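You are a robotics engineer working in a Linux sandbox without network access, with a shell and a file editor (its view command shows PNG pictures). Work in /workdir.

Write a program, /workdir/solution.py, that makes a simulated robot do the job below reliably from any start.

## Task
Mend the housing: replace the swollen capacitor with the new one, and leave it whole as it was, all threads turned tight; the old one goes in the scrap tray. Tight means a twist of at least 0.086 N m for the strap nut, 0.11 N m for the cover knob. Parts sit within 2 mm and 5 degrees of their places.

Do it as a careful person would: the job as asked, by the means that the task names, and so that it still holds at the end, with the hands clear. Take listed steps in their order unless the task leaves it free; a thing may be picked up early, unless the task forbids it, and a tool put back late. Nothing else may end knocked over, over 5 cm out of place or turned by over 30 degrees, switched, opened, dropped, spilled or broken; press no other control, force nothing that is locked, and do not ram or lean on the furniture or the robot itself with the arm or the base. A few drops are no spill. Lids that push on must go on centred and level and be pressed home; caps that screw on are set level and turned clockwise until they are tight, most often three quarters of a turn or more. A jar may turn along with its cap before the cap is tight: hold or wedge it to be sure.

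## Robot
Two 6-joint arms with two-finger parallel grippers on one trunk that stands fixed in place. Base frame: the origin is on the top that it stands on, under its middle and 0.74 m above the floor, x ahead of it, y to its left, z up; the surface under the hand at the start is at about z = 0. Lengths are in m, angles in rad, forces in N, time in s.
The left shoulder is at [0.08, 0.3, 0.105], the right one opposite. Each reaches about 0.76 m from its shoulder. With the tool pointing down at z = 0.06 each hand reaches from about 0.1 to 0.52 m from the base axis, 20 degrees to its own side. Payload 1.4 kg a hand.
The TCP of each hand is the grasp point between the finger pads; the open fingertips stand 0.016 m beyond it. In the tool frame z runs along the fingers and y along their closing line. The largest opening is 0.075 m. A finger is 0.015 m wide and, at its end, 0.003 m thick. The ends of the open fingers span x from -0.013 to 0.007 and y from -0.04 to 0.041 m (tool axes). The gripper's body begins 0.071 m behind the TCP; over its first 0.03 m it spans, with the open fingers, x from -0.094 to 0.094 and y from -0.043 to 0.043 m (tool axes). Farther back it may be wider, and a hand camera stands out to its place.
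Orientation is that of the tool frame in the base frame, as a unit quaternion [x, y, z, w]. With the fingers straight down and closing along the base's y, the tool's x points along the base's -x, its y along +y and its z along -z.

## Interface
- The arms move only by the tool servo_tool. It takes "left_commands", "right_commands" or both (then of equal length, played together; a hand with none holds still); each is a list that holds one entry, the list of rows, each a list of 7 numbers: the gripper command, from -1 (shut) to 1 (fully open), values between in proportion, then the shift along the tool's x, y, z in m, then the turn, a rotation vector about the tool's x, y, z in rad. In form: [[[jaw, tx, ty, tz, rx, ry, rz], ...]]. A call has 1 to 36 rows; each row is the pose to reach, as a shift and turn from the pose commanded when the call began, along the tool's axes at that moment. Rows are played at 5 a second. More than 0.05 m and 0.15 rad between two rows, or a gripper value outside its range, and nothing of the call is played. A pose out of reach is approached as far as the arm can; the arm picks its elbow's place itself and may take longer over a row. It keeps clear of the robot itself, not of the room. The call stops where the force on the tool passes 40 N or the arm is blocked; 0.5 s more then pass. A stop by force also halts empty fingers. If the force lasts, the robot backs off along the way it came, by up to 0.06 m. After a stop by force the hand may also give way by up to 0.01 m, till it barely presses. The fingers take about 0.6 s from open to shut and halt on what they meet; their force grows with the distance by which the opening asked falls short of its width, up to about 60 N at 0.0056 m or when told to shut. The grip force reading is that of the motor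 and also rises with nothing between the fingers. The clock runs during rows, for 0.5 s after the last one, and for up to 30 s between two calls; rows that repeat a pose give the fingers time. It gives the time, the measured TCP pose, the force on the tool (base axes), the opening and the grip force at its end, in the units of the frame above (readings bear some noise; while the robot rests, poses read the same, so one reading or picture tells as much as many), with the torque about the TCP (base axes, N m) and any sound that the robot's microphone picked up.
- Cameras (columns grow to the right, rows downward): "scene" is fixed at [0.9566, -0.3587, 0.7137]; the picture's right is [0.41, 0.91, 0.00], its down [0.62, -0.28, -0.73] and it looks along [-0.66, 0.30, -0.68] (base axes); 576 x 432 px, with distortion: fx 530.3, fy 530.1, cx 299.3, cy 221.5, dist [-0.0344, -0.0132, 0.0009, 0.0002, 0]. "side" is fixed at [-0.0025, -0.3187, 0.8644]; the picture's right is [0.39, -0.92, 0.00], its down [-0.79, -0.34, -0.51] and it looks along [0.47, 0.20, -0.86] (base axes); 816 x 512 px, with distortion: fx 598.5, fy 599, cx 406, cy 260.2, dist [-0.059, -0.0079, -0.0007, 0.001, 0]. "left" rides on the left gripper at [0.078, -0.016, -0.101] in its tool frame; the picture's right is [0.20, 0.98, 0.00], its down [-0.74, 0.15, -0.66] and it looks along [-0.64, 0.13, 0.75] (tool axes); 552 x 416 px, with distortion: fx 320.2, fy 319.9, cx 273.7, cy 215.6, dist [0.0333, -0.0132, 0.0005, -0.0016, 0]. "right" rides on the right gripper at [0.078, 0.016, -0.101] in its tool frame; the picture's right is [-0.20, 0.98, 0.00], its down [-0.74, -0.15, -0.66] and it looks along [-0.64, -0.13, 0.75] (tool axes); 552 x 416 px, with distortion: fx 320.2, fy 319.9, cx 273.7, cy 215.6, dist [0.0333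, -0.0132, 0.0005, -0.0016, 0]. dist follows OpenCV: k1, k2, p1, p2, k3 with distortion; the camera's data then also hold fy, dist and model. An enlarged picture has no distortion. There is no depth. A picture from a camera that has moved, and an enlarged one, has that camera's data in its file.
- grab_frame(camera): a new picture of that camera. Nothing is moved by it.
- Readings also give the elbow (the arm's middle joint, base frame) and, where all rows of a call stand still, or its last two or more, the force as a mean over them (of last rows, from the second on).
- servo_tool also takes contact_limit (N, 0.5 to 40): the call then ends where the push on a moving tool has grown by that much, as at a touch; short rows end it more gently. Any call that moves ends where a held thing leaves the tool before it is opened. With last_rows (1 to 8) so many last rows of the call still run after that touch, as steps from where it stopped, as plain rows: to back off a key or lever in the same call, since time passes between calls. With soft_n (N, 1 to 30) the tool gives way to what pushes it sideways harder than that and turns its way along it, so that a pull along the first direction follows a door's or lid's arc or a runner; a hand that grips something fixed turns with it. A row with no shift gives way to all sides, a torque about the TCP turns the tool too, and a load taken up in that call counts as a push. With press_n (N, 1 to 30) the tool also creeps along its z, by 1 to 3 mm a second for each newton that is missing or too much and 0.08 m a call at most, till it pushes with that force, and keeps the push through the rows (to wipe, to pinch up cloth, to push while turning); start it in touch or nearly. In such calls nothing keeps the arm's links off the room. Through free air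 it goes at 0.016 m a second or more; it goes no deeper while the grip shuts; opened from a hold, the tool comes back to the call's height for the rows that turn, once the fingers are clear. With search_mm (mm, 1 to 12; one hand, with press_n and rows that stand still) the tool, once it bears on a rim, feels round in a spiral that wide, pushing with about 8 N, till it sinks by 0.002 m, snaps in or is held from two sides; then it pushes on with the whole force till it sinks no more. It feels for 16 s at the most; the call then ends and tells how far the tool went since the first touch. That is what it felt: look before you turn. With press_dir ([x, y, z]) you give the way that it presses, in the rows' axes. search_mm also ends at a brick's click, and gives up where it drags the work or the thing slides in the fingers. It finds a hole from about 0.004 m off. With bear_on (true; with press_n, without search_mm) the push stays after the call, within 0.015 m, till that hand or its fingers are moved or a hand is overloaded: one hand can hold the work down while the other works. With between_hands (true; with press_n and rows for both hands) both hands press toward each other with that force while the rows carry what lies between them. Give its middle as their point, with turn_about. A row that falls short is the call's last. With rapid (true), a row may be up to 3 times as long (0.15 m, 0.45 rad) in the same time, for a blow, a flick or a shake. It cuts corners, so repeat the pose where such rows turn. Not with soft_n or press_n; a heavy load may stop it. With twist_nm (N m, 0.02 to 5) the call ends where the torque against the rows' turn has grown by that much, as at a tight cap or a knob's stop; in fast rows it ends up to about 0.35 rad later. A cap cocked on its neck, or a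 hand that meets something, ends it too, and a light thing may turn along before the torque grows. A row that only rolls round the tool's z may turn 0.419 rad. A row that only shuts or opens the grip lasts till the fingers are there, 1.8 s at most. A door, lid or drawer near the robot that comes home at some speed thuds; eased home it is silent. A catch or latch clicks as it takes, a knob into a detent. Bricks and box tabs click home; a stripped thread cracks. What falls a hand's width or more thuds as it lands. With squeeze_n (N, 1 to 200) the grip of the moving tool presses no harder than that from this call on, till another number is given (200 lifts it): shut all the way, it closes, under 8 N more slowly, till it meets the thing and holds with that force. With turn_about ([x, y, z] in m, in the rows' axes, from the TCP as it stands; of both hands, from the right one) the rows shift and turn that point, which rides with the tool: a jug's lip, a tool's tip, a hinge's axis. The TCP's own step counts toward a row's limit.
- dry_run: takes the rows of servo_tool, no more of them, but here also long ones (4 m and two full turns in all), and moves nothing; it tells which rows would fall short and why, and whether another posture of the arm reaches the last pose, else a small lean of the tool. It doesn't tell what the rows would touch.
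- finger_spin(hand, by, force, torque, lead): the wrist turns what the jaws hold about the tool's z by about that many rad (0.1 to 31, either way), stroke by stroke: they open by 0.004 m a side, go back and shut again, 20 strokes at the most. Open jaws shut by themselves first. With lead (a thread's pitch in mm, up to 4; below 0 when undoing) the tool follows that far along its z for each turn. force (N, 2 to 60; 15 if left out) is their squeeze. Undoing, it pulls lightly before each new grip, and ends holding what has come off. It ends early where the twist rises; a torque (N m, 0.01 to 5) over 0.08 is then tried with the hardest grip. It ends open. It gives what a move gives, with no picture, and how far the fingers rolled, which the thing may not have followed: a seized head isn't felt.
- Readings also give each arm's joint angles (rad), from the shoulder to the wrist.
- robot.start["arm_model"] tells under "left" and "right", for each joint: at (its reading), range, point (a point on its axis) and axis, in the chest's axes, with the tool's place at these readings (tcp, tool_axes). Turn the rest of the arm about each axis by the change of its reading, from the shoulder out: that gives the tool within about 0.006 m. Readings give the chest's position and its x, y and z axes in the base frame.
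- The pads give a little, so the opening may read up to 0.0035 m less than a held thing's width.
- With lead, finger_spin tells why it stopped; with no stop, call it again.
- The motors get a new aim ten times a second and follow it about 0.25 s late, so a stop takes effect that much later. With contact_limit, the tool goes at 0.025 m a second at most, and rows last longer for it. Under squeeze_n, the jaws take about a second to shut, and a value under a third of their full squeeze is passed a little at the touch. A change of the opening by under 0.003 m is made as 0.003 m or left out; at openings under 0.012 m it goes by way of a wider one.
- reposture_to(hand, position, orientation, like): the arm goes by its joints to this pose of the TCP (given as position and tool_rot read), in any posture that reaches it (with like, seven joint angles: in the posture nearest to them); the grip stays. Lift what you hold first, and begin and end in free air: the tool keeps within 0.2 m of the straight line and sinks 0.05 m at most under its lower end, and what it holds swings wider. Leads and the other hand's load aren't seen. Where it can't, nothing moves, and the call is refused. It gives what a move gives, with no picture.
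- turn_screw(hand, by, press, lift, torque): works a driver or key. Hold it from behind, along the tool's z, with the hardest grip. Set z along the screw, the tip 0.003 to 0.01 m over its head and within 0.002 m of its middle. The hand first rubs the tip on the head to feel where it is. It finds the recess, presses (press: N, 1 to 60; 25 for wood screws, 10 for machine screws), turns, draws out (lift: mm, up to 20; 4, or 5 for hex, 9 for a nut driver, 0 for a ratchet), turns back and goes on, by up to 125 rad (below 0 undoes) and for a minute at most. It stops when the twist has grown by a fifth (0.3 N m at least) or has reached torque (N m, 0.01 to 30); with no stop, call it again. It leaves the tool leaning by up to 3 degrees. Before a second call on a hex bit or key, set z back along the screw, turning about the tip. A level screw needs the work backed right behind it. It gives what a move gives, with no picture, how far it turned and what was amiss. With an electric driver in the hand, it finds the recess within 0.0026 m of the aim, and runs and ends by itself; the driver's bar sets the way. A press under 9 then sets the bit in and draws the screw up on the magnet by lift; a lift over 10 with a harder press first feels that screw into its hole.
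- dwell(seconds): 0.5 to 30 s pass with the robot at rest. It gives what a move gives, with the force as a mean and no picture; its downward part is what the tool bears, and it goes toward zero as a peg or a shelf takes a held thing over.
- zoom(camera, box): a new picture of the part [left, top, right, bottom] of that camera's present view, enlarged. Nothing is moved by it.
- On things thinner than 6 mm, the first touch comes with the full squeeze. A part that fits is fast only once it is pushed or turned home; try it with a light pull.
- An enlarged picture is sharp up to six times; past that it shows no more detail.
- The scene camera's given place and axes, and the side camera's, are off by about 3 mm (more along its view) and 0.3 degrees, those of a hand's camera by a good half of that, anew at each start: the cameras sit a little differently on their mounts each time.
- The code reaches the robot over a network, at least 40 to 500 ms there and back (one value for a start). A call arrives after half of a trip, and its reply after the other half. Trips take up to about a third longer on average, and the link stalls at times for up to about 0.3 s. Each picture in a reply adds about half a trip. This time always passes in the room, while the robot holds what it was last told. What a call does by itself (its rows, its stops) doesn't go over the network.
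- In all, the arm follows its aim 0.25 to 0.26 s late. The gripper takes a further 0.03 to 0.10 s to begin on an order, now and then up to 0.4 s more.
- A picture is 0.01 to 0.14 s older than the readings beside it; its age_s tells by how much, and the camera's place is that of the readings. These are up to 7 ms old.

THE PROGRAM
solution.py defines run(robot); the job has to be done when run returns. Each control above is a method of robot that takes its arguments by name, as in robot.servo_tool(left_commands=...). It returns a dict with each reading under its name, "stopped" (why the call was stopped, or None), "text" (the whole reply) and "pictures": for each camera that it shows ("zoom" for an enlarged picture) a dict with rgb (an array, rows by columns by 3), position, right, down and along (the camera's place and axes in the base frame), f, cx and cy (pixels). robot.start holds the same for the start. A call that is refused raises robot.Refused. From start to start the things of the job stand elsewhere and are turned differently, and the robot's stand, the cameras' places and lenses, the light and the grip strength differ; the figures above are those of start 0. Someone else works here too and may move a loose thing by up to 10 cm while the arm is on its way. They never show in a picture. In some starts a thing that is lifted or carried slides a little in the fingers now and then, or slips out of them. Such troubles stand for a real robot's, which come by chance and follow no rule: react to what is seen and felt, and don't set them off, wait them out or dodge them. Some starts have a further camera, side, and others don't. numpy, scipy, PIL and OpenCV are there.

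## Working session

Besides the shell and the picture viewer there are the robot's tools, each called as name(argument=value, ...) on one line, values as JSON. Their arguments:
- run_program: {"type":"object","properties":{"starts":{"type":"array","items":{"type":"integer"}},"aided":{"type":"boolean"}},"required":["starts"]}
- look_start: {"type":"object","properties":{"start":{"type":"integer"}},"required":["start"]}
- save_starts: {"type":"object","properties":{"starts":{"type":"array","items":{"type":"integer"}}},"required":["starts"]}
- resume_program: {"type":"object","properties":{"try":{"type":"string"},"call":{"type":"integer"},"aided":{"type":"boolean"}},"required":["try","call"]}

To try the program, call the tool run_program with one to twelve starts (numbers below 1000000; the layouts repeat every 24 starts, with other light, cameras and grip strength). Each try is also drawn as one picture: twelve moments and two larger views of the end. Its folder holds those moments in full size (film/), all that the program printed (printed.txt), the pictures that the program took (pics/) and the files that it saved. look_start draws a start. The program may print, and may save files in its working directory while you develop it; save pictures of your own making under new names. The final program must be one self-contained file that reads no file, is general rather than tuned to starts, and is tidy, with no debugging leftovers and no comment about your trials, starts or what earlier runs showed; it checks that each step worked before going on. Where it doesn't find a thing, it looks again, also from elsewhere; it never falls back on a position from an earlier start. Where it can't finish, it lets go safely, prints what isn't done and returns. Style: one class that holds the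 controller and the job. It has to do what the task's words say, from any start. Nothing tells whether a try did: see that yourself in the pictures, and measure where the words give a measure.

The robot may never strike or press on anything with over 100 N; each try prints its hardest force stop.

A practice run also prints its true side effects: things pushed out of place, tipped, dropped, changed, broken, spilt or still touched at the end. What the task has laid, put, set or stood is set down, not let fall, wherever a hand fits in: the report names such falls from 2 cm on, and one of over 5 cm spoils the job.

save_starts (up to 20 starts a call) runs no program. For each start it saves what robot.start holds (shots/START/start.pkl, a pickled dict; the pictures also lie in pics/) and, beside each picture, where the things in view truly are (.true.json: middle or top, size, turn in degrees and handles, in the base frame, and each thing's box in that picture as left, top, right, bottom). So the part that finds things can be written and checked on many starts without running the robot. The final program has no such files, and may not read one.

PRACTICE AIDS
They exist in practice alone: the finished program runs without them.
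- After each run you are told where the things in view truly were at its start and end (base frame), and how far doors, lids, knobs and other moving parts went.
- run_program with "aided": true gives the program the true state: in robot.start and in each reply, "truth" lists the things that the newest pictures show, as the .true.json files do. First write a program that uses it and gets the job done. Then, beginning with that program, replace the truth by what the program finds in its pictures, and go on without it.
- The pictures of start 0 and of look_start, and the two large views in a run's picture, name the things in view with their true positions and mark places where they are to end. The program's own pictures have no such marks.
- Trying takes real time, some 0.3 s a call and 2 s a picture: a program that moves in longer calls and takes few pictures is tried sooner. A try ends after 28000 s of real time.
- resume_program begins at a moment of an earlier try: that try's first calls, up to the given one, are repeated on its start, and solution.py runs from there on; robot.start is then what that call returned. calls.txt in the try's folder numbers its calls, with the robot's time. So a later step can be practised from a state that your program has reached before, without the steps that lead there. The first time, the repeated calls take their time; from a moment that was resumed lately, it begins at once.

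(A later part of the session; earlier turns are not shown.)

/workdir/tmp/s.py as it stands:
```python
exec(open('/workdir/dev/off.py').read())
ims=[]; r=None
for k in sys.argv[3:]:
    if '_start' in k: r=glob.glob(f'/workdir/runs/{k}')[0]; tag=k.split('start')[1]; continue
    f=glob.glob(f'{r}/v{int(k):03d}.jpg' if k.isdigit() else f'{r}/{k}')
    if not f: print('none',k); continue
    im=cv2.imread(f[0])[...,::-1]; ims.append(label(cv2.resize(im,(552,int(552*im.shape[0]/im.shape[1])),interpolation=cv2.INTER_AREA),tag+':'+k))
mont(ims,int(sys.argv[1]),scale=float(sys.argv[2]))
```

```bash
cd /workdir; cat src/e_control.py
```

```text
# ------------------------------------------------------------------ the job

class Unfinished(Exception):
    """The job cannot go on."""


class Mishap(Exception):
    """A step went wrong and may be tried again."""


# What the readings miss, and where the housing stands: the joints' offsets, ripple and play, the shift and tilt of the arm's
# foot, the shift of the hand off its roll axis, the turn of its camera about the fingertips, and the housing's x, y and yaw.
BEND, FOOT, HAND, CAMERA, SITE = slice(0, 19), slice(19, 24), slice(24, 27), slice(27, 30), slice(30, 33)
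FIX_DOUBT = np.r_[np.r_[1.2, 1.2, 1.2, 2, 2, 3, [0.25] * 12, 0.05] * DEG, [5 * MM] * 3, [0.7 * DEG] * 2,
                  MM, MM, 0.3 * MM, [0.2 * DEG] * 3, 4 * MM, 4 * MM, 0.05]
FLEX = np.array([0, 0.05, 0.12, 0.33, 1.1, 0]) * DEG  # how far each joint gives for each N m
PLAY = np.array([-0.12, 0, 0, 0, 0, 0]) * DEG  # how far each joint stays behind its motor
SLACK = np.array([3.5, 6.5, 9, 5.5, 2, 4]) * 1e-3  # how far each joint trails its command
STRETCHED = 0.9  # the angle of the elbow under which the arm is slow to settle
ROLLS = np.array([0, 0.5, -0.5, 1, -1, 1.3, -1.3, 1.55, -1.55, 1.8, -1.8])  # yaws of the hand from the outward direction
WIDE = 0.075
FAR = 0.68  # the distance from the arm's base beyond which the fingers do not get well round a thing
HOVER = 0.024  # the height over a part of the housing at which the hand arrives and leaves
# Steps round a seat that has been missed, in ever other directions and slowly widening.
PROBES = [(1 + count / 12) * level(2.4 * count) for count in range(13)]


class Job:
    def __init__(self, robot):
        self.robot = robot
        self.reading = robot.start
        self.arms = {side: self.read_arm(side) for side in ("left", "right")}
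        self.arm = self.arms["right"]
        self.things = {}
        self.held = None
        self.sightings = []
        self.reserved = {}
        self.barred = []
        self.sounds = ""
        self.cells = lattice((0.15, 0), 0.7, 0.005)
        self.bare, self.beyond = np.zeros((2, len(self.cells)), bool)
        self.yaw_known = False
        self.leeway = 0.033  # how far the board may still be moved

    # -------------------------------------------------------------- readings

    def read_arm(self, side):
        start = self.robot.start
        model = start["arm_model"][side]
        chest = pose(start["chest position"], np.array(start["chest axes"], float).T)
        limits = np.array(model["range"])[JOINTS]
        tool = pose(model["tcp"], Rotation.from_matrix(np.array(model["tool_axes"]).T).as_matrix())
        arm = SimpleNamespace(side=side, at=np.array(model["at"])[JOINTS], low=limits[:, 0], high=limits[:, 1],
                              points=carry(chest, np.array(model["point"])[JOINTS]), tool=chest @ tool,
                              axes=unit(np.array(model["axis"])[JOINTS]) @ chest[:3, :3].T, lens=make_view(start["pictures"][side]),
                              lens_shift=np.zeros(3), jaw=1.0, sense=0.0, lead=np.zeros(6), guess=0 * FIX_DOUBT, fix=0 * FIX_DOUBT)
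        arm.mount = inverse(self.read_pose(arm)) @ arm.lens.pose
        arm.skin = hand_skin(arm.mount)
        return arm

    def receive(self, reading):
        self.reading = reading
        self.sounds += str(reading.get("heard", ""))

    def value(self, name, arm=None):
        return np.asarray(self.reading[f"{(arm or self.arm).side}_{name}"], float)

    def joints(self, arm=None):
        return self.value("joint angles", arm)[JOINTS]

    def gap(self):
        return float(self.value("finger_gap"))

    def read_pose(self, arm=None):
        arm = arm or self.arm
        return pose(self.value("position", arm), chain(arm, self.joints(arm))[0][:3, :3])

    def fine_joints(self):
        """The joint readings, refined by the finer reading of the hand's position."""
        q = self.joints()
        tool, points, axes = chain(self.arm, q)
        return q + np.linalg.pinv(jacobian(tool[:3, 3], points, axes)[:3], 0.05) @ (self.value("position") - tool[:3, 3])

    def bending(self, q, sense):
        """How the corrections of the joints act on their angles."""
        return np.c_[np.eye(6), np.diag(np.sin(2 * q)), np.diag(np.cos(2 * q)), np.eye(6)[0] * sense]

    def true_arm(self, q, sense=None):
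        """The arm's model with the corrections that hold near this posture."""
        arm, sense = self.arm, self.arm.sense if sense is None else sense
        error = FLEX * gravity_torques(*chain(arm, q)) + PLAY * sense + self.bending(q, sense) @ arm.fix[BEND]
        foot = nudged(pose(arm.points[0]), np.r_[arm.fix[FOOT], 0]) @ pose(-arm.points[0])
        return SimpleNamespace(at=arm.at - error, points=carry(foot, arm.points), axes=arm.axes @ foot[:3, :3].T,
                               tool=foot @ arm.tool @ pose(arm.fix[HAND]), low=arm.low, high=arm.high)

    def true_chain(self, q, sense=None):
        return chain(self.true_arm(q, sense), q)

    def true_pose(self, q, read, sense):
        return self.true_chain(q, sense)[0] @ inverse(chain(self.arm, q)[0]) @ read

    def tool(self):
        """Where the hand truly is, as far as is known."""
        return self.true_pose(self.joints(), self.read_pose(), self.arm.sense)

    def camera_mount(self):
        return pose(TIP, rot(self.arm.fix[CAMERA])) @ pose(self.arm.lens_shift - TIP) @ self.arm.mount

    def housing(self):
        x, y, yaw = self.arm.fix[SITE]
        return upright((x, y, 0), yaw)

    def outward(self, point):
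        return heading(point - self.arm.points[0])

    def hand_yaw(self):
        tool = self.tool()
        out = self.outward(tool[:3, 3])
        return out + wrap(facing(tool) - out)

    def reach(self, points, arm=None):
        """How far points lie from the arm's base, seen from above."""
        return np.linalg.norm((points - (arm or self.arm).points[0])[..., :2], axis=-1)

    def joints_for(self, goal, near=None, margin=0.04):
        """The joint readings at which the hand truly is at goal, or None."""
        arm, q = self.arm, near
        if near is None:
            out, q = self.outward(goal[:3, 3]), arm.at.copy()
            q[0] += arm.axes[0, 2] * wrap(out - self.outward(arm.tool[:3, 3]))
            q[5] += np.sign(arm.axes[5, 2]) * wrap(facing(goal) - out)
            if not arm.low[5] - 0.5 < q[5] < arm.high[5] + 0.5:
                return None
        for _ in range(2):
            q = solve_joints(self.true_arm(q), goal, q, margin)
            if q is None:
                break
        return q

    # -------------------------------------------------------------- learning the arm's errors

    def note(self, view, place, information, flat=False):
        """Take a sighting of the housing, or of something flat on the table, into the arm's corrections."""
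        turn = np.kron(np.eye(2), view.pose[:3, :3])
        self.sightings.append(SimpleNamespace(q=view.q, sense=view.sense, read=view.read, flat=flat,
                                              seen=inverse(view.pose) @ place, information=turn.T @ information @ turn))
        self.calibrate(view.q)
        self.place_view(view)
        return view.pose @ self.sightings[-1].seen

    def calibrate(self, near):
        """Fit the corrections to all sightings, trusting most the recent ones from postures like this one."""
        arm = self.arm
        for _ in range(3):
            normal = np.diag(1 / FIX_DOUBT ** 2)
            target = normal @ (arm.guess - arm.fix)
            for age, sighting in enumerate(self.sightings[::-1]):
                tool, points, axes = self.true_chain(sighting.q, sighting.sense)
                tool = tool @ inverse(chain(arm, sighting.q)[0]) @ sighting.read
                camera = tool @ self.camera_mount()
                place = camera @ sighting.seen
                by_joints = jacobian(place[:3, 3], points, axes)
                by_turn = jacobian(place[:3, 3], carry(tool, TIP), tool[:3, :3].T)
                by_tilt = jacobian(place[:3, 3], points[:1], np.eye(3)[:2])
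                rates = np.c_[by_joints @ self.bending(sighting.q, sighting.sense), np.eye(6)[:, :3], by_tilt,
                              np.eye(6)[:, :3] @ tool[:3, :3], by_turn, -np.eye(6)[:, [0, 1, 5]] * (not sighting.flat)]
                turn = np.kron(np.eye(2), camera[:3, :3])
                spread = np.linalg.inv(turn @ sighting.information @ turn.T + 1e-3 * np.eye(6))
                slack = (0.01 + min(0.09, 0.3 * np.abs(sighting.q - near).max() + 0.02 * age)) * DEG
                doubt = [1, 1, 0.7 * MM, 0.5 * DEG, 0.5 * DEG, 10] if sighting.flat else [0.1 * MM] * 3 + [0.1 * DEG] * 3
                weight = np.linalg.inv(spread + by_joints @ by_joints.T * slack ** 2 + np.diag(doubt) ** 2)
                error = difference(flattened(place) if sighting.flat else self.housing(), place)
                sighting.misfit = error @ weight @ error
                weight /= 1 + sighting.misfit / 60
                normal += rates.T @ weight @ rates
                target += rates.T @ weight @ error
            arm.fix += np.linalg.solve(normal, target)

    def move_housing(self, place):
        """Take it that the housing now stands at this place, and keep what its sightings have taught."""
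        place = flattened(place)
        change = inverse(self.housing()) @ place
        for sighting in self.sightings:
            if not sighting.flat:
                sighting.seen = sighting.seen @ change
        step = np.r_[place[:2, 3], heading(place[:3, 0])] - self.arm.fix[SITE]
        self.arm.guess[SITE] += step
        self.arm.fix[SITE] += step

    # -------------------------------------------------------------- moving

    def command(self, rows, bound=False, **options):
        """Play rows, and keep track of how far each joint's command leads the joint; bound: something holds the hand."""
        arm, before = self.arm, self.fine_joints()
        aim = chain(arm, before + arm.lead)[0] @ pose(rows[-1][1:4], rot(rows[-1][4:]))
        self.receive(self.robot.servo_tool(**{f"{arm.side}_commands": [rows]}, **options))
        stopped = self.reading["stopped"]
        aimed = None if stopped else solve_joints(arm, aim, self.joints(), -0.1)
        if not stopped and (aimed is None or aimed[2] < STRETCHED or not bound and (np.abs(aimed - self.joints()) > SLACK + 0.02).any()):
            self.come_to_rest()
        elif stopped and self.held:
            self.receive(self.robot.dwell(seconds=1.5))
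        after = self.fine_joints()
        arm.sense = float(np.clip(arm.sense + (after[0] - before[0]) / 0.003, -1, 1))
        arm.lead = np.zeros(6) if aimed is None else aimed - after
        if not bound:
            arm.lead = np.clip(arm.lead, -SLACK, SLACK)
        if self.held and self.gap() < 0.75 * min(self.held.width, self.held.kind.size.min()):
            name = self.held.name
            self.lose(self.held)
            raise Mishap(f"the {name} slipped out of the fingers")
        if stopped and "twist_nm" not in options:
            raise Mishap(f"a move was cut short: {stopped}")
        return stopped

    def come_to_rest(self):
        for _ in range(6):
            before = self.value("position")
            self.receive(self.robot.dwell(seconds=0.5))
            if np.linalg.norm(self.value("position") - before) < 0.8 * MM:
                break

    def play(self, path, jaw=None, **options):
        """Move through these joint readings, taking up the joints' slack, after setting the jaw if that is given."""
        arm, rows, stopped = self.arm, [], None
        last, lead, poses = self.fine_joints(), np.clip(arm.lead, -SLACK, SLACK), []
        for q in path:
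            lead, last = np.clip(lead + 1.5 * (q - last), -SLACK, SLACK), q
            poses.append(chain(arm, np.clip(q + lead, arm.low, arm.high))[0])
        if jaw is not None:
            arm.jaw, rows = jaw, [[jaw, 0, 0, 0, 0, 0, 0]]
        while (poses or rows) and not stopped:
            origin, last, turn = inverse(chain(arm, self.fine_joints() + arm.lead)[0]), np.eye(4), np.zeros(3)
            while poses:
                step = difference(origin @ poses[0], last)
                count = int(max(np.linalg.norm(step[:3]) / 0.048, np.linalg.norm(step[3:]) / (0.44 if "rapid" in options else 0.148))) + 1
                if len(rows) + count > 36:
                    break
                for k in range(count):
                    row = nudged(last, step * (k + 1) / count)
                    turn = unwound(rotvec(row), turn)
                    rows.append([arm.jaw, *row[:3, 3].tolist(), *turn.tolist()])
                last = origin @ poses.pop(0)
            stopped, rows = self.command(rows, **options), []
        return stopped

    def straight(self, goal, pace=0.03, start=None, near=None, margin=0.005):
        """Joint readings along a straight line to goal, or None where the arm cannot follow it."""
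        start, near = (self.tool(), self.joints()) if start is None else (start, near)
        step = difference(goal, start)
        count = int(max(np.linalg.norm(step[:3]) / pace, np.linalg.norm(step[3:]) / min(0.13, 20 * pace))) + 1
        path = []
        for k in range(count):
            near = self.joints_for(nudged(start, step * (k + 1) / count), near, margin)
            if near is None:
                return None
            path.append(near)
        return path

    def slide(self, goal, pace=0.02, **options):
        path = self.straight(goal, pace)
        if path is None:
            raise Mishap("a place is out of the arm's reach")
        return self.play(path, **options)

    def follow(self, poses, **options):
        """Move through poses that lie close together."""
        q, path = self.joints(), []
        for goal in poses:
            q = self.joints_for(goal, q, 0.005)
            if q is None:
                raise Mishap("a place is out of the arm's reach")
            path.append(q)
        return self.play(path, **options)

    def draw_back(self, shift):
        """Move the hand as much of this shift as the arm can, or else straight up."""
        shifts = (share * way for way in (shift, np.linalg.norm(shift) * EZ) for share in (1, 0.8, 0.6, 0.3))
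        self.play(next(filter(None, (self.straight(shifted(self.tool(), way), 0.01) for way in shifts)), []))

    def rise(self, height):
        self.draw_back(height * EZ)

    def off(self, goal, below=0.0):
        """How far the fingertips are from where this pose has them, or from up to this much below that."""
        error = carry(self.tool(), TIP) - carry(goal, TIP)
        return np.linalg.norm(error - np.clip(error[2], -below, 0) * EZ)

    def settle(self, goal, tolerance=0.5 * MM, tries=3):
        """Creep to goal until the hand rests within tolerance of it."""
        for _ in range(tries):
            error = difference(goal, self.tool())
            if np.linalg.norm(error[:3]) + 0.03 * np.linalg.norm(error[3:]) < tolerance:
                break
            self.slide(goal, 0.01)

    def sweep(self, q0, q1):
        """Joint readings in even steps from one posture to another."""
        fine = [chain(self.arm, q0 + (q1 - q0) * share)[0] for share in np.linspace(0, 1, 9)]
        steps = np.array([difference(b, a) for a, b in zip(fine, fine[1:])])
        length = max(np.linalg.norm(steps[:, :3], axis=1).max() / 0.04, np.linalg.norm(steps[:, 3:], axis=1).max() / 0.13)
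        count = int(max(8 * length, np.abs(q1 - q0).max() / 0.16)) + 1
        return [q0 + (q1 - q0) * (k + 1) / count for k in range(count)]

    def set_jaw(self, opening=None, **options):
        """Open the fingers to this width, or shut them."""
        self.play([], jaw_for(opening), **options)
```

```bash
cd /workdir; cat src/f_plan.py; ls runs/055_start47 runs/055_start47/film | tr '\n' ' '
```

```text
    # -------------------------------------------------------------- planning moves

    def place(self, thing):
        frames = {"table": lambda: np.eye(4), "housing": self.housing, "hand": self.tool}
        return frames[thing.holder]() @ thing.local

    def middle(self, thing):
        return carry(self.place(thing), thing.kind.middle)

    def home(self, thing):
        return self.housing() @ thing.seat

    def solids(self, thing, place=None):
        place = self.place(thing) if place is None else place
        return [(place @ local, size) for local, size in thing.kind.solids]

    def foot(self, arm):
        x, y, _ = arm.points[0] / MM
        return [brick(x, y, 80, 200, 0, 12), drum(x, y, 68, 0, 160)]

    def links(self, arm):
        return [(pose(point), np.array([LINK])) for point in link_points(chain(arm, self.joints(arm))[1])]

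    def obstacles(self, ignored=None):
        """All that the working arm has to keep clear of; its own foot comes first."""
        idle = next(arm for arm in self.arms.values() if arm is not self.arm)
        hand = [(self.read_pose(idle) @ place, size) for place, size in (brick(-5, 0, 215, 140, -160, -35), brick(-20, 0, 85, 120, -35, 25))]
        mast = [(place, size + 0.015) for place, size in MAST]
        things = [thing for thing in self.things.values() if thing.holder != "hand" and thing is not ignored]
        return self.foot(self.arm) + self.foot(idle) + self.links(idle) + hand + mast + [solid for thing in things for solid in self.solids(thing)]

    def hand_points(self, opening):
        return self.arm.skin[:, :3] + self.arm.skin[:, 3:] * EY * opening / 2

    def room(self, q, points, solids):
        """At this posture, how far these points of the hand and the arm's links stay from the solids and from the table."""
        tool, joints, _ = self.true_chain(q)
        points = carry(tool, points)
        return np.array([min(clearance(points, solids), clearance(link_points(joints), solids[2:], LINK + 0.03) - LINK), points[:, 2].min()])

    def access(self, goal, lift, opening, solids, margin, floor=2.5 * MM, elbow=0.0):
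        """Whether the hand can come to goal in a straight line from this shift off it, with the elbow bent by at least this much."""
        points, need = self.hand_points(opening), (margin, floor)
        at_goal = carry(goal, points)
        q = self.joints_for(goal) if at_goal[:, 2].min() >= floor and clearance(at_goal, solids, margin) >= margin else None
        if q is None or q[2] < elbow:
            return False
        path = self.straight(shifted(goal, lift), 0.015, goal, q, 0.03)
        if path is None or any(np.abs(step - posture).max() < 0.2 for step in path for posture in self.barred):
            return False
        return all((self.room(step, points, solids) >= need).all() for step in [q] + path)

    def within_reach(self, goal):
        """The goal, drawn in by the few millimetres that bring it and the way to it within the arm's reach."""
        options = (shifted(goal, -step * level(self.outward(goal[:3, 3]))) for step in np.arange(0, 0.011, 0.002))
        return next((option for option in options if self.straight(option, margin=0.02)), goal)

    def steepest(self, point, roll=0.0):
        """The most upright pose in which the hand comfortably reaches a point, or None."""
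        out = self.outward(point)
        goals = (tool_down(point, out + roll, lean, out) for lean in np.arange(0, 1.5, 0.1))
        return next((goal for goal in goals if self.joints_for(goal, margin=0.06) is not None), None)

    def detours(self, q):
        """Postures that lie above this one or nearer to the arm's base."""
        tool = self.true_chain(q)[0]
        point, out = tool[:3, 3], self.outward(tool[:3, 3])
        roll, base, radius = np.clip(wrap(facing(tool) - out), -1.8, 1.8), self.arm.points[0] * (1, 1, 0), self.reach(point)
        places = [(radius, point[2] + 0.05, roll), (min(radius, 0.5), 0.16, roll), (min(radius, 0.45), 0.23, roll), (0.25, 0.2, roll),
                  (0.3, 0.3, roll), (0.28, 0.42, roll), (0.15, 0.17, roll), (0.15, 0.17, np.copysign(1.5, roll)), (0.14, 0.24, 0)]
        goals = [self.steepest(base + distance * level(out) + height * EZ, turn) for distance, height, turn in places]
        goals += [shifted(tool, shift) for shift in (0.03 * EZ, 0.08 * EZ, 0.03 * EZ - 0.06 * level(out))]
        postures = [self.joints_for(goal) for goal in goals if goal is not None]
        return [posture for posture in postures if posture is not None]

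    def route(self, goal, margin):
        """Joint readings along a way to this pose that keeps this margin from everything, or None."""
        start, end, solids, points = self.joints(), self.joints_for(goal, margin=0.01), self.obstacles(), self.hand_points(self.gap())
        if end is None:
            return None
        if self.held:
            points = np.vstack([points, carry(self.held.local, self.held.kind.skin)])
        ends = [(self.true_chain(q)[0][:3, 3], self.room(q, points, solids) - MM) for q in (start, end)]

        def free(q):
            tip = self.true_chain(q)[0][:3, 3]
            need = np.min([room + 0.25 * max(0, np.linalg.norm(tip - at) - 0.035) for at, room in ends] + [(margin, 0.025)], axis=0)
            return (self.room(q, points, solids) >= need).all()

        @cache
        def clear(a, b):
            return all(map(free, np.linspace(nodes[a], nodes[b], 3 * len(self.sweep(nodes[a], nodes[b])) + 1)[1:]))

        nodes = np.array([start, end])
        if not clear(0, 1):
            nodes = np.array([start, end, *filter(free, self.detours(start) + self.detours(end))])
        lengths = np.linalg.norm((nodes[:, None] - nodes) * (1, 1, 1, 1, 1, 0.5), axis=2) + 0.05
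        while (before := dijkstra(lengths, indices=0, return_predecessors=True)[1])[1] >= 0:
            legs = [(before[1], 1)]
            while legs[0][0]:
                legs.insert(0, (before[legs[0][0]], legs[0][0]))
            blocked = next((leg for leg in legs if not clear(*leg)), None)
            if blocked is None:
                return [q for a, b in legs for q in self.sweep(nodes[a], nodes[b]) + [nodes[b]]][:-1]
            lengths[blocked] = np.inf
        return None

    def travel(self, goal):
        if self.approach([goal]) is None:
            raise Mishap("there is no clear way for the arm")

    def approach(self, goals, off=None):
        """Go to the first of these poses to which there is a clear way, or to the shift off(pose) from it; gives that pose or None."""
        for margin, options in zip((0.016, 0.007), tee(islice(goals, 8))):
            for goal in options:
                path = self.route(shifted(goal, off(goal)) if off else goal, margin)
                if path is not None:
                    self.play(path)
                    return goal
        return None

    def unscreened(self, goal, point, solids):
        """Whether the hand's camera, in this pose, has a clear view of a point past these solids."""
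        return clearance(np.linspace(point, carry(goal, self.arm.mount[:3, 3]), 14)[2:], solids) > 0.012

    def vantages(self, point, distance, rolls=ROLLS):
        """Poses from which the hand's camera looks down on a point from beyond the fingertips, the best first."""
        out, solids, options = self.outward(point), self.obstacles(), []
        for roll in rolls:
            for lean in np.arange(0.0, 1.3, 0.12):
                goal = tool_down(point, out + roll, lean, out) @ pose((max(-0.005, 0.4 * distance - 0.06), 0, -distance))
                if self.access(goal, CENTRE, WIDE, solids, 0.02) and carry(goal, self.hand_points(WIDE))[:, 2].min() > 0.035:
                    steepness = unit((goal @ self.arm.mount)[:3, 3] - point)[2]
                    options.append((steepness - 0.06 * abs(roll) + 0.4 * self.unscreened(goal, point, solids), goal))
                    break
        return [goal for _, goal in sorted(options, key=lambda option: -option[0])]

    def depth_within(self, region):
        """For each cell of the table, how far it lies inside a region of cells."""
        return cv2.distanceTransform(region.reshape(int(len(region) ** 0.5), -1).astype(np.uint8), cv2.DIST_L2, 5).ravel() * 0.005

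    def workspace(self):
        """The cells of the table from which the hand can take things: in its reach, and not behind the mast."""
        base, span = self.arm.points[0] * (1, 1, 0), self.reach(self.cells)
        rays = self.cells - base
        nearest = base + (rays @ -base / (span ** 2 + 1e-9)).clip(0, 1)[:, None] * rays
        return (np.linalg.norm(nearest, axis=1) > 0.1) & (self.reach(self.cells * (1, -1, 1)) > 0.12) & (span > 0.1) & (span < 0.57)

    def spots(self, thing, near):
        """Bare places on the table where this thing can be left, the handiest first."""
        room = self.depth_within(self.bare)
        radius, span = np.linalg.norm(thing.kind.size[:2]) / 2 if thing.kind.period else thing.kind.size[0] / 2, self.reach(self.cells)
        usable = (room > radius + 0.012) & (span > 0.15) & (span < 0.5)
        points, room, span = self.cells[usable], room[usable], span[usable]
        for solid in self.obstacles(thing) + [solid for name, (_, solids) in self.reserved.items() if name != thing.name for solid in solids]:
            room = np.min([room] + [distances(points + height * EZ, solid) for height in (0.002, 0.02, 0.07)], axis=0)
        room -= radius
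        scores = 2 * room.clip(max=0.045) - np.linalg.norm(points - near * (1, 1, 0), axis=1) - 2 * (np.abs(span - 0.3) - 0.06).clip(0)
        scores += 1.5 * self.depth_within(self.workspace())[usable].clip(max=0.1)
        return points[peaks(points, np.where(room > 0.014, scores, -np.inf), 0.03, -np.inf, 40)] if len(points) else points

    def landings(self, thing, grip, up, spots, opening, margin=0.008):
        """Poses in which the hand can leave a thing that it holds at grip on these spots, with its own direction up pointing up."""
        solids, hand = self.obstacles(thing), raising(up) @ grip[:3, :3]
        keep_clear = [points for name, (points, _) in self.reserved.items() if name != thing.name and len(points)]
        for spot in spots:
            for roll in np.r_[ROLLS, 2.05, -2.05]:
                turn = rot(EZ * (self.outward(spot) + roll - facing(hand))) @ raising(up)
                place = resting(thing.kind, turn, spot)
                if any(clearance(points, self.solids(thing, place)) < 0.012 for points in keep_clear):
                    break
                goal = place @ grip
                if self.access(goal, self.backing(goal), opening, solids, margin, 0):
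                    yield goal

    def standings(self, thing, grip, spots, opening, margin=0.008):
        """Poses in which the hand can leave a thing so that it stands, leaning it as little as keeps the hand off the table."""
        for tilt in thing.kind.tilts:
            up = unit(EZ - np.tan(tilt) * unit(grip[:3, 2] * (1, 1, 0)))
            if -grip[:3, 2] @ up > np.cos(50 * DEG) and (carry(grip, self.hand_points(opening)) @ up).min() > (thing.kind.skin @ up).min():
                yield from self.landings(thing, grip, up, spots, opening, margin)

    def backing(self, goal):
        """The shift by which the hand draws back from a thing on the table."""
        return 0.042 * unit(EZ - 0.6 * goal[:3, 2])

    def holds(self, thing, place, leans=None):
        """Poses in which the hand holds an upright thing as it has to for fitting it."""
        point = carry(place, thing.kind.hold * EZ)
        yaws = heading(place[:3, 1]) + np.array([0, np.pi]) if thing.kind.period else self.outward(point) + ROLLS
        return (tip_at(point, yaw, lean) for lean in leans or thing.kind.leans for yaw in yaws)

    def fits_seat(self, thing, goal, margin=0.2 * MM):
        """Whether the hand can bring the thing to its seat, or take it from there, in this pose."""
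        kind = thing.kind
        return self.access(goal, (max(kind.entry + 0.008, HOVER) + kind.rest) * EZ, kind.opening, self.obstacles(thing), margin)

    def turning_range(self, thing):
        """The lean, and the first and last yaw, of the longest stroke round a thread that has room to spare at both its ends."""
        point = carry(self.home(thing), thing.kind.hold * EZ)
        yaws, best = self.outward(point) + np.linspace(-1.85, 1.85, 21), (0.5, None)
        for rank, lean in enumerate(thing.kind.leans):
            first = None
            for yaw in yaws:
                if self.fits_seat(thing, tip_at(point, yaw, lean), 3.5 * MM):
                    first = yaw if first is None else first
                    best = max(best, (yaw - first - 0.3 * rank, (lean, first, yaw)), key=lambda entry: entry[0])
                elif not self.fits_seat(thing, tip_at(point, yaw, lean)):
                    first = None
            if best[0] > 3.4 - 0.3 * rank:
                break
        if best[1] is None:
            raise Unfinished(f"the hand has no room to turn the {thing.name}")
        return best[1]

    def pinches(self, thing):
        """The lines along which the fingers may close on a thing as it lies: point, direction and width."""
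        place, kind = self.place(thing), thing.kind
        waist, middle, down = carry(place, kind.hold * EZ if place[2, 2] > 0.8 else kind.waist), self.middle(thing), -place[:3, 2]
        around = [level(self.outward(middle) + turn) for turn in np.arange(8) * np.pi / 4]
        if kind is STRAP and down[2] > 0.8:
            return [(carry(place, 0.002 * EZ), place[:3, 1], kind.size[1])]
        if kind.period:
            lines = zip((waist, waist, middle), place[:3, :3].T, (kind.width, kind.solids[-1][1][1], kind.size[2]))
            return [line for line in lines if abs(line[1][2]) < 0.5]
        if kind is COVER and down[2] > 0.8:
            return [(carry(place, 0.008 * EZ) + 0.061 * unit(axis - axis @ down * down), axis, 0.004) for axis in around]
        if abs(down[2]) > 0.8:
            return [(waist, axis, kind.width) for axis in around[:4]]
        return [(waist, unit(np.cross(EZ, down)), kind.width), (middle, down, kind.size[2])][:1 if kind is COVER else 2]

    def rough_grips(self, thing):
        """Ways to pick up a thing as it lies: pose, width and opening, with those first that let the hand stand it up."""
        down, options = -self.place(thing)[:3, 2], []
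        skews, leans = np.array([0, 8, -8, 16, -16, 23, -23, 30, -30]) * DEG, np.array([0, 10, 20, 28, 34, 40, 45, 49, 51, 53, 56, 58]) * DEG
        if down[2] > 0.8:
            skews, leans = skews[:1], np.r_[leans, -leans[4:7]]
        for (point, axis, width), side, skew, lean in product(self.pinches(thing), (1, -1), skews, leans):
            yaw = heading(axis) + side * np.pi / 2 + skew
            hand = rot(-level(yaw) * side * np.arcsin(axis[2]) / 2) @ tool_down(CENTRE, yaw, lean)[:3, :3]
            slant = np.arccos(np.clip(hand[:, 2] @ down, -1, 1))
            cost = abs(slant - 39 * DEG) if slant < 42 * DEG else 0.5 + 0.3 * lean + 0.3 * (level(yaw) @ down < -0.7)
            cost = {1: abs(slant - (170 if thing.kind is STRAP else 134) * DEG), -1: abs(lean - 0.2)}.get(int(down[2] / 0.8), cost) + 2 * abs(skew)
            for rise, short in product((0.003, 0.006, 0.009), (0.0, 0.007)):
                goal = pose(point + rise * EZ - short * level(yaw) - 0.009 * hand[:, 2], hand)
                options.append((cost + 30 * rise + 80 * short, goal, width, min(WIDE, width + 0.016 + 0.025 * abs(skew))))
        return [option[1:] for option in sorted(options, key=lambda option: option[0])]
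runs/055_start47: 0.ck 1.ck 174.ck 2.ck 226.ck 235.ck 245.ck 255.ck 265.ck 273.ck 283.ck 292.ck 3.ck 303.ck 311.ck 319.ck 4.ck calls.txt film film.png log.pkl pics printed.txt solution.py trace.txt v001.jpg v002.jpg v003.jpg v004.jpg v005.jpg v006.jpg v007.jpg v008.jpg v009.jpg v010.jpg v011.jpg v012.jpg v013.jpg v014.jpg v015.jpg v016.jpg v018.jpg v019.jpg v020.jpg v021.jpg v022.jpg v023.jpg v024.jpg v025.jpg v026.jpg v027.jpg v028.jpg v029.jpg v030.jpg v031.jpg v032.jpg v033.jpg v034.jpg v035.jpg v036.jpg v037.jpg v038.jpg v039.jpg v040.jpg  runs/055_start47/film: 00_0s.png 01_15s.png 02_48s.png 03_70s.png 04_94s.png 05_127s.png 06_170s.png 07_210s.png 08_237s.png 09_272s.png 10_314s.png 11_372s.png 
```

```bash
cd /workdir; cat src/g_find.py
```

```text
    # -------------------------------------------------------------- looking

    def look(self, point=None, radius=None):
        """A view from the hand, enlarged to this radius round a point if one is given, with the fingers masked."""
        side, lens = self.arm.side, self.arm.lens
        if point is None:
            picture = self.robot.grab_frame(camera=side)["pictures"][side]
        else:
            lens.pose = self.tool() @ self.camera_mount()
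            half = max(radius * lens.focal[0] / np.linalg.norm(point - lens.pose[:3, 3]), lens.size[1] / 12)
            half = np.minimum(half * lens.size / lens.size[1], lens.size / 2)
            middle = np.clip(project(lens, point), half, lens.size - half)
            picture = self.robot.zoom(camera=side, box=[int(round(value)) for value in np.r_[middle - half, middle + half]])["pictures"]["zoom"]
        view = make_view(picture)
        view.q, view.sense, view.gap = self.joints(), self.arm.sense, self.gap()
        view.read = view.pose @ inverse(self.arm.mount)
        self.place_view(view)
        for solid in finger_solids(view.gap):
            paint(view, view.blind, carry(view.tool, solid), 0.011 * view.focal[0])
        return view

    def place_view(self, view):
        view.tool = self.true_pose(view.q, view.read, view.sense)
        view.pose = view.tool @ self.camera_mount()

    def room_views(self):
        """A new view from each fixed camera, with the robot and the leaflet masked."""
        robot = MAST + [(place, 0.7 * size) for arm in self.arms.values() for place, size in self.links(arm)]
        cameras = [camera for camera in ("scene", "side") if camera in self.robot.start["pictures"]]
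        return [masked(make_view(self.robot.grab_frame(camera=camera)["pictures"][camera]), robot) for camera in cameras]

    def without_decoys(self, view, thing):
        """The view with the leaflet and the other things of this one's colour masked."""
        others = [other for other in self.things.values() if other is not thing and other.sure and other.holder != "hand"
                  and other.kind.colour in (None, thing.kind.colour) and not (other.holder == "housing" and self.closed() and other.name != "knob")]
        return masked(view, [(place, size + 0.004) for other in others for place, size in self.solids(other)[:1 if other.kind is LEAFLET else None]])

    def closed(self):
        return "cover" not in self.things or self.things["cover"].holder == "housing"

    def find_camera(self):
        """Find from the outline of the open fingers where the camera sits on the hand."""
        view = self.look(self.tool()[:3, 3], 0.045)
        view.pose, view.blind = self.arm.mount, np.zeros_like(view.blind)
        shape = finger_outline(view.gap)
        place, _ = slide_shape(view, shape, np.eye(4), 5 * MM)
        fit = fit_shape([view], shape, place, np.r_[[3 * MM] * 3, [1e-5] * 3], np.array([2, 1, 0.6, 0.5]) * MM, np.eye(4))
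        if fit.support > 0.7:
            self.arm.lens_shift = -fit.place[:3, 3]
        return fit.support > 0.7

    def map_table(self, views):
        """Map the table's top: the convex outline, up to its edges, of the even wood that these views show joined to the things on it."""
        side = int(len(self.cells) ** 0.5)
        marks = np.array([self.middle(thing) * (1, 1, 0) for thing in self.things.values()] + [CENTRE])
        nearest = np.linalg.norm(self.cells[:, None] - marks, axis=2).min(1)
        top = self.bare | (nearest < 0.04)
        for view in views:
            grey = cv2.GaussianBlur(view.image.mean(-1), (0, 0), 1)
            even = np.hypot(*np.gradient(grey)) < 0.028
            wood = spot_values(view, cv2.medianBlur(tint(view, "wood"), 5) * even, self.cells, np.zeros((1, 2))) > 0.7
            wood = cv2.morphologyEx(wood.reshape(side, side).astype(np.uint8), cv2.MORPH_OPEN, np.ones((7, 7), np.uint8))
            regions = cv2.connectedComponents(wood, connectivity=4)[1].ravel()
            top |= np.isin(regions, regions[(nearest < 0.1) & (regions > 0)])
        self.beyond |= ~within_edges(views, self.cells, marks)
        hull = cv2.convexHull(cv2.findNonZero((top & ~self.beyond).reshape(side, side).astype(np.uint8)))
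        self.bare = cv2.fillConvexPoly(np.zeros((side, side), np.uint8), hull, 1).ravel() > 0

    def survey(self, views):
        """Look in these views for the things that have not been found yet; gives the names of those still missing."""
        things = self.things
        for name, kind in (("housing", HOUSING), ("leaflet", LEAFLET), ("tray", TRAY), ("new capacitor", CAPACITOR), ("board", BOARD)):
            if name in things:
                continue
            thing = new_thing(name, kind, sure=kind not in (CAPACITOR, BOARD))
            seen = [self.without_decoys(view, thing) for view in views]
            if kind is LEAFLET and "housing" in things:
                thing.local = find_leaflet(views, self.middle(things["housing"]))
            elif kind is CAPACITOR:
                thing.local = next((pose(point) for point, score in find_patches(seen, kind) if score > 0.4), None)
            elif kind is BOARD and "new capacitor" in things:
                thing.local = find_flat(seen, kind, self.middle(things["new capacitor"]), 0.16)
            elif kind in (HOUSING, TRAY):
                thing.local = find_flat(seen, kind)
            if thing.local is not None:
                things[name] = thing
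        return [name for name in ("housing", "leaflet", "tray", "new capacitor") if name not in things]

    def sight_housing(self, reach=4 * MM, view=None):
        """Look at the housing and correct the arm by it; tells whether it is within reach of where it should be."""
        place, closed = self.housing(), self.closed()
        view = view or self.look(place[:3, 3] + 0.045 * EZ, 0.08 + reach)
        view = masked(view, [(at, size + 0.002) for at, size in self.solids(self.held)] if self.held else [])
        shape = closed_outline if closed else open_outline([name for name, thing in self.things.items() if thing.holder == "housing"])
        spread, reaches = np.r_[[0.01] * 3, 0.04, 0.04, 0.1], np.array([4 if closed else 3, 2, 1, 0.8]) * MM
        fit = fit_shape([view], shape, slide_shape(view, shape, place, reach)[0], spread, reaches)
        if not closed and (not self.yaw_known or fit.support < 0.7 and reach > 0.02):
            fit = recognise(view, shape, [place @ upright(CENTRE, yaw) for yaw in np.arange(0, 2 * np.pi, 5 * DEG)], reach, spread, reaches)
        if fit.support < (0.55 if closed else 0.7) or fit.count < 60:
            return False
        change = difference(fit.place, place)
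        if not (closed or self.yaw_known):
            self.move_housing(upright(place[:3, 3], heading(fit.place[:3, 0])))
            cover = self.things["cover"]
            cover.seat = inverse(self.housing()) @ place @ cover.seat
            self.yaw_known = True
        elif len(self.sightings) > 4 and (np.linalg.norm(change[:2]) > 5 * MM or abs(change[5]) > 4 * DEG):
            self.move_housing(fit.place)
        self.note(view, fit.place, fit.information)
        return True

    def scan_housing(self, views):
        """Take the housing to stand where its rim shows best in these views."""
        place, shape = self.housing(), closed_outline if self.closed() else rim_outline
        fits = [scan(self.without_decoys(view, self.things["housing"]), shape, place, 0.12) for view in views]
        fit = max(fits, key=lambda entry: entry.support * (entry.count > 60))
        if fit.support > 0.6 and fit.count > 60:
            self.move_housing(upright(fit.place[:3, 3], heading(place[:3, 0])))

    def check_housing(self):
        """Make sure of the housing's place, and find it again if it has been moved."""
        if self.sight_housing() or self.sight_housing(0.025):
            return
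        housing = self.things["housing"]
        housing.sure = False
        raise Mishap("the housing is not where it was")

    def sight(self, thing, reach=0.012):
        """Look at a thing on the table and take up its place; tells whether it is still there, or hidden."""
        place, kind = self.place(thing), thing.kind
        view = self.look(self.middle(thing), kind.size.max() * 0.6 + 0.008 + reach / 2)
        rise = min(0.06 * kind.size.max(), 0.003)
        spread = np.r_[0.008, 0.008, rise, 1e-3, 1e-3, 0.1] if self.standing(thing) else np.r_[0.006, 0.006, 0.004, 0.04, 0.04, 0.06]
        fit = track(view, self.showing(thing), place, reach, spread)
        if fit.count <= 25:
            return True
        if fit.support < (0.7 if kind is COVER else 0.85):
            other = find_posture(view, kind, place)
            fit = other if other.support > fit.support + 0.1 and self.plausible(view, kind, other, 0.6) else fit
        if not self.plausible(view, kind, fit):
            return False
        self.adopt(thing, fit.place)
        return True

    def adopt(self, thing, place):
        """Take it that a thing lies on the table as it was seen."""
        if thing.kind.pitch and thing.sure and place[:3, 2] @ thing.local[:3, 2] < -0.5:
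            place = overturned(thing.kind, place)
        place = aligned(thing.kind, place, thing.local)
        thing.fallen |= place[2, 2] < 0.7
        thing.local = upright(place[:3, 3], heading(place[:3, 0])) if place[2, 2] > (0.997 if thing.kind is COVER else 0.985) else place

    def check_face(self, thing):
        """Look from above at a nut or the knob that has fallen, to see which way up it stands."""
        if self.look_down(thing, thing.local[:3, 3]) and self.sight(thing) and self.standing(thing):
            if shows_underside(self.look(self.middle(thing), thing.kind.size.max() + 0.003), thing.kind, thing.local):
                thing.local = overturned(thing.kind, thing.local)

    def check_seat(self, thing):
        """See whether a part that has slipped over its seat has dropped back onto it."""
        home, kind = self.home(thing), thing.kind
        if np.linalg.norm((thing.local - home)[:2, 3]) < 0.01:
            thing.local = shifted(home, kind.rest * EZ)
            if self.look_down(thing, home[:3, 3]) and self.sight(thing) and self.standing(thing):
                if np.linalg.norm((thing.local - home)[:3, 3] * (1, 1, 0.3)) < 0.005:
                    thing.holder, thing.local, thing.raised, thing.sure = "housing", thing.seat, kind.rest, True
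                    raise Mishap(f"the {thing.name} has dropped back onto its seat")

    def showing(self, thing):
        """The shape of a thing on the table, less what its neighbours hide."""
        middle, kind = self.middle(thing)[None], thing.kind
        near = [solid for solid in self.obstacles(thing) if kind.size.min() * 0.6 < distances(middle, solid)[0] < 0.1]
        return screened(kind.outline, self.place(thing), near)

    def plausible(self, view, kind, fit, share=0.0):
        """Whether a fit has enough edges, with this share of its outline in view, and the thing's colour within them."""
        place, size = kind.solids[0 if kind is COVER else -1]
        pixels = project(view, carry(fit.place, skin((place, 0.7 * size), size.max() / 4)))
        seen = in_sight(view, pixels)
        whole = len(kind.outline(carry(inverse(fit.place), view.pose[:3, 3])))
        coloured = seen.any() and sample(tint(view, kind.colour), pixels[seen]).mean() > 0.15
        return fit.support > 0.65 and fit.count > share * whole and (coloured or kind is STRAP and fit.place[2, 2] < -0.9 and fit.support > 0.72)

    def sight_held(self):
        """See how the thing lies in the fingers, keeping to how it was taken unless another way fits far better; tells whether that is clear."""
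        thing, kind = self.held, self.held.kind
        view = self.look(self.middle(thing), kind.size.max() * 0.6 + 0.012)
        view.pose, pads = self.camera_mount(), np.array([0, 0, 0.01])
        firm = np.r_[2 * MM, 0.6 * MM, MM, 0.002, 0.002 if kind is COVER else 0.03, 0.005]
        loose = np.r_[4 * MM, 1.5 * MM, 4 * MM, 0.08, 0.12, 0.08]
        fit = track(view, kind.outline, thing.local, 0.005, firm if thing.square else loose)
        best, square, least = fit.support, thing.square, 0.5 if kind is COVER else 0.6
        skews = [CENTRE] + [0.25 * sign * axis for axis in (EX, EZ) for sign in (1, -1)]
        for skew, turn in product(skews, (0, 0.15, -0.15, 0.35, -0.35, 0.6, -0.6)) if best < (least + 0.1 if square else 0.85) else ():
            place = pose(pads, rot(EY * turn) @ rot(skew)) @ pose(-pads) @ thing.local
            start = slide_shape(view, kind.outline, place, 0.012)[0]
            other = fit_shape([view], kind.outline, start, loose, np.array([3, 2, 1, 0.6]) * MM, place)
            change = difference(other.place @ inverse(thing.local) @ pose(pads), pose(pads))
            merit = other.support - 0.1 * thing.square - 0.2 * np.linalg.norm(change[3:]) - 8 * np.linalg.norm(change[:3])
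            if merit > best and other.count > 20:
                fit, best, square = other, merit, False
        if fit.support > least:
            thing.local = fit.place
            thing.square = square or np.linalg.norm(difference(squared(kind, fit.place), fit.place)[3:]) < 3 * DEG
        return fit.support > least

    def sight_seated(self, thing):
        """How a part lies over its seat: its height and its tilt. One that is not there is taken to have fallen."""
        self.check_housing()
        kind, place = thing.kind, shifted(self.home(thing), thing.raised * EZ)
        view = self.look(carry(place, kind.middle), kind.size.max() * 0.6 + 0.012)
        fit = track(view, self.showing(thing), place, 0.006, np.r_[0.3 * MM, 0.3 * MM, 4 * MM, 0.02, 0.02, 0.02])
        if fit.count > 25 and not self.plausible(view, kind, fit):
            self.lose(thing)
            raise Mishap(f"the {thing.name} is not in its place")
        return fit.place[2, 3] - self.home(thing)[2, 3], np.arccos(min(fit.place[2, 2], 1))

    def sight_flat(self, thing, view, reach, point=None):
        """Take up the place of the tray or the board from a view of the hand, and correct the arm by it."""
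        place, fits = self.place(thing) if point is None else upright(point), []
        for span in (reach, 0.014):
            turns = [place @ upright(CENTRE, yaw) for yaw in np.arange(0, np.pi, 9 * DEG)]
            fits.append(recognise(view, thing.kind.outline, turns, span, np.r_[0.01, 0.01, 0.005, 0.02, 0.02, 0.1], np.array([6, 4, 2, 1.5]) * MM))
            place = flattened(fits[-1].place)
        fit = max(fits, key=lambda entry: entry.support)
        if fit.support < 0.6 or fit.count < 60:
            return False
        thing.local, thing.sure = flattened(self.note(view, fit.place, fit.information, flat=True)), True
        return True

    def patches(self, thing, view, point, reach):
        """Places near a point at which the view shows the thing's colour."""
        return [foot for foot, _ in find_patches([self.without_decoys(view, thing)], thing.kind, point, reach, self.obstacles(thing))]

    def spot(self, thing, point):
        """Look for a thing, lying in any way, round this point."""
        kind, wide, board = thing.kind, self.look(), self.things.get("board")
        if board and np.linalg.norm(self.middle(board) - point) < 0.13:
            self.sight_flat(board, wide, 0.025)
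        feet = self.patches(thing, wide, point, 0.14)[:3]
        if kind is TRAY:
            return any(self.sight_flat(thing, wide, 0.04, foot) for foot in feet)
        if kind is COVER or kind is STRAP and thing.fallen:
            feet.append(point if kind is COVER else find_overturned(masked(wide, self.obstacles(thing)), kind, point))
        for foot in feet:
            if np.linalg.norm((foot - point)[:2]) > 0.035 and self.look_down(thing, foot):
                point = foot
                foot = next(iter(self.patches(thing, self.look(), foot, 0.025)), foot)
            if self.make_out(thing, pose(foot)):
                return True
        return False

    def make_out(self, thing, place):
        """Look closely at how a part lies about this place; tells whether it is there."""
        kind, fits = thing.kind, []
        while len(fits) < 2 and not (fits and fits[0].support > 0.9):
            view = self.look(carry(place, kind.middle), kind.size.max() * 0.6 + 0.02)
            fit = find_posture(view, kind, place)
            if not self.plausible(view, kind, fit, 0.5 if kind is COVER else 0.6):
                break
            fits.append(fit)
            place = fit.place
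        if fits:
            self.adopt(thing, max(fits, key=lambda entry: entry.support).place)
        return bool(fits)

    def look_down(self, thing, point):
        """Bring the hand's camera over a point of the table, high enough for this thing; tells whether the arm got there."""
        distance = 0.19 if thing.kind is COVER else 0.13 if thing.kind is TRAY else 0.1
        return self.approach(self.vantages(point + 0.01 * EZ, distance)) is not None

    def clues(self, thing):
        """Places at which to look for a thing, the likeliest first."""
        last = self.middle(thing) * (1, 1, 0)
        yield grounded(last[None], self.obstacles(thing))[0]
        for region in ((last, 0.2), ((0.15, 0), 0.7)):
            views = [self.without_decoys(view, thing) for view in self.room_views()]
            yield from (point for point, _ in find_patches(views, thing.kind, *region, self.obstacles(thing))[:2])
        yield from (last + 0.1 * level(turn) for turn in np.arange(6) * np.pi / 3)

    def locate(self, thing):
        """Find a thing on the table with the hand's camera, wherever it has got to."""
        if not self.held:
            self.set_jaw(WIDE)
        if thing.fallen:
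            self.check_seat(thing)
        for point in self.clues(thing):
            if self.look_down(thing, point) and self.spot(thing, point):
                thing.sure = True
                return
        raise Unfinished(f"the {thing.name} cannot be found")
```

```bash
cd /workdir; python3 tmp/s.py 3 0.6 055_start47 19 20 21 22 23 24 25 26 27
```

```text
(no output)
```

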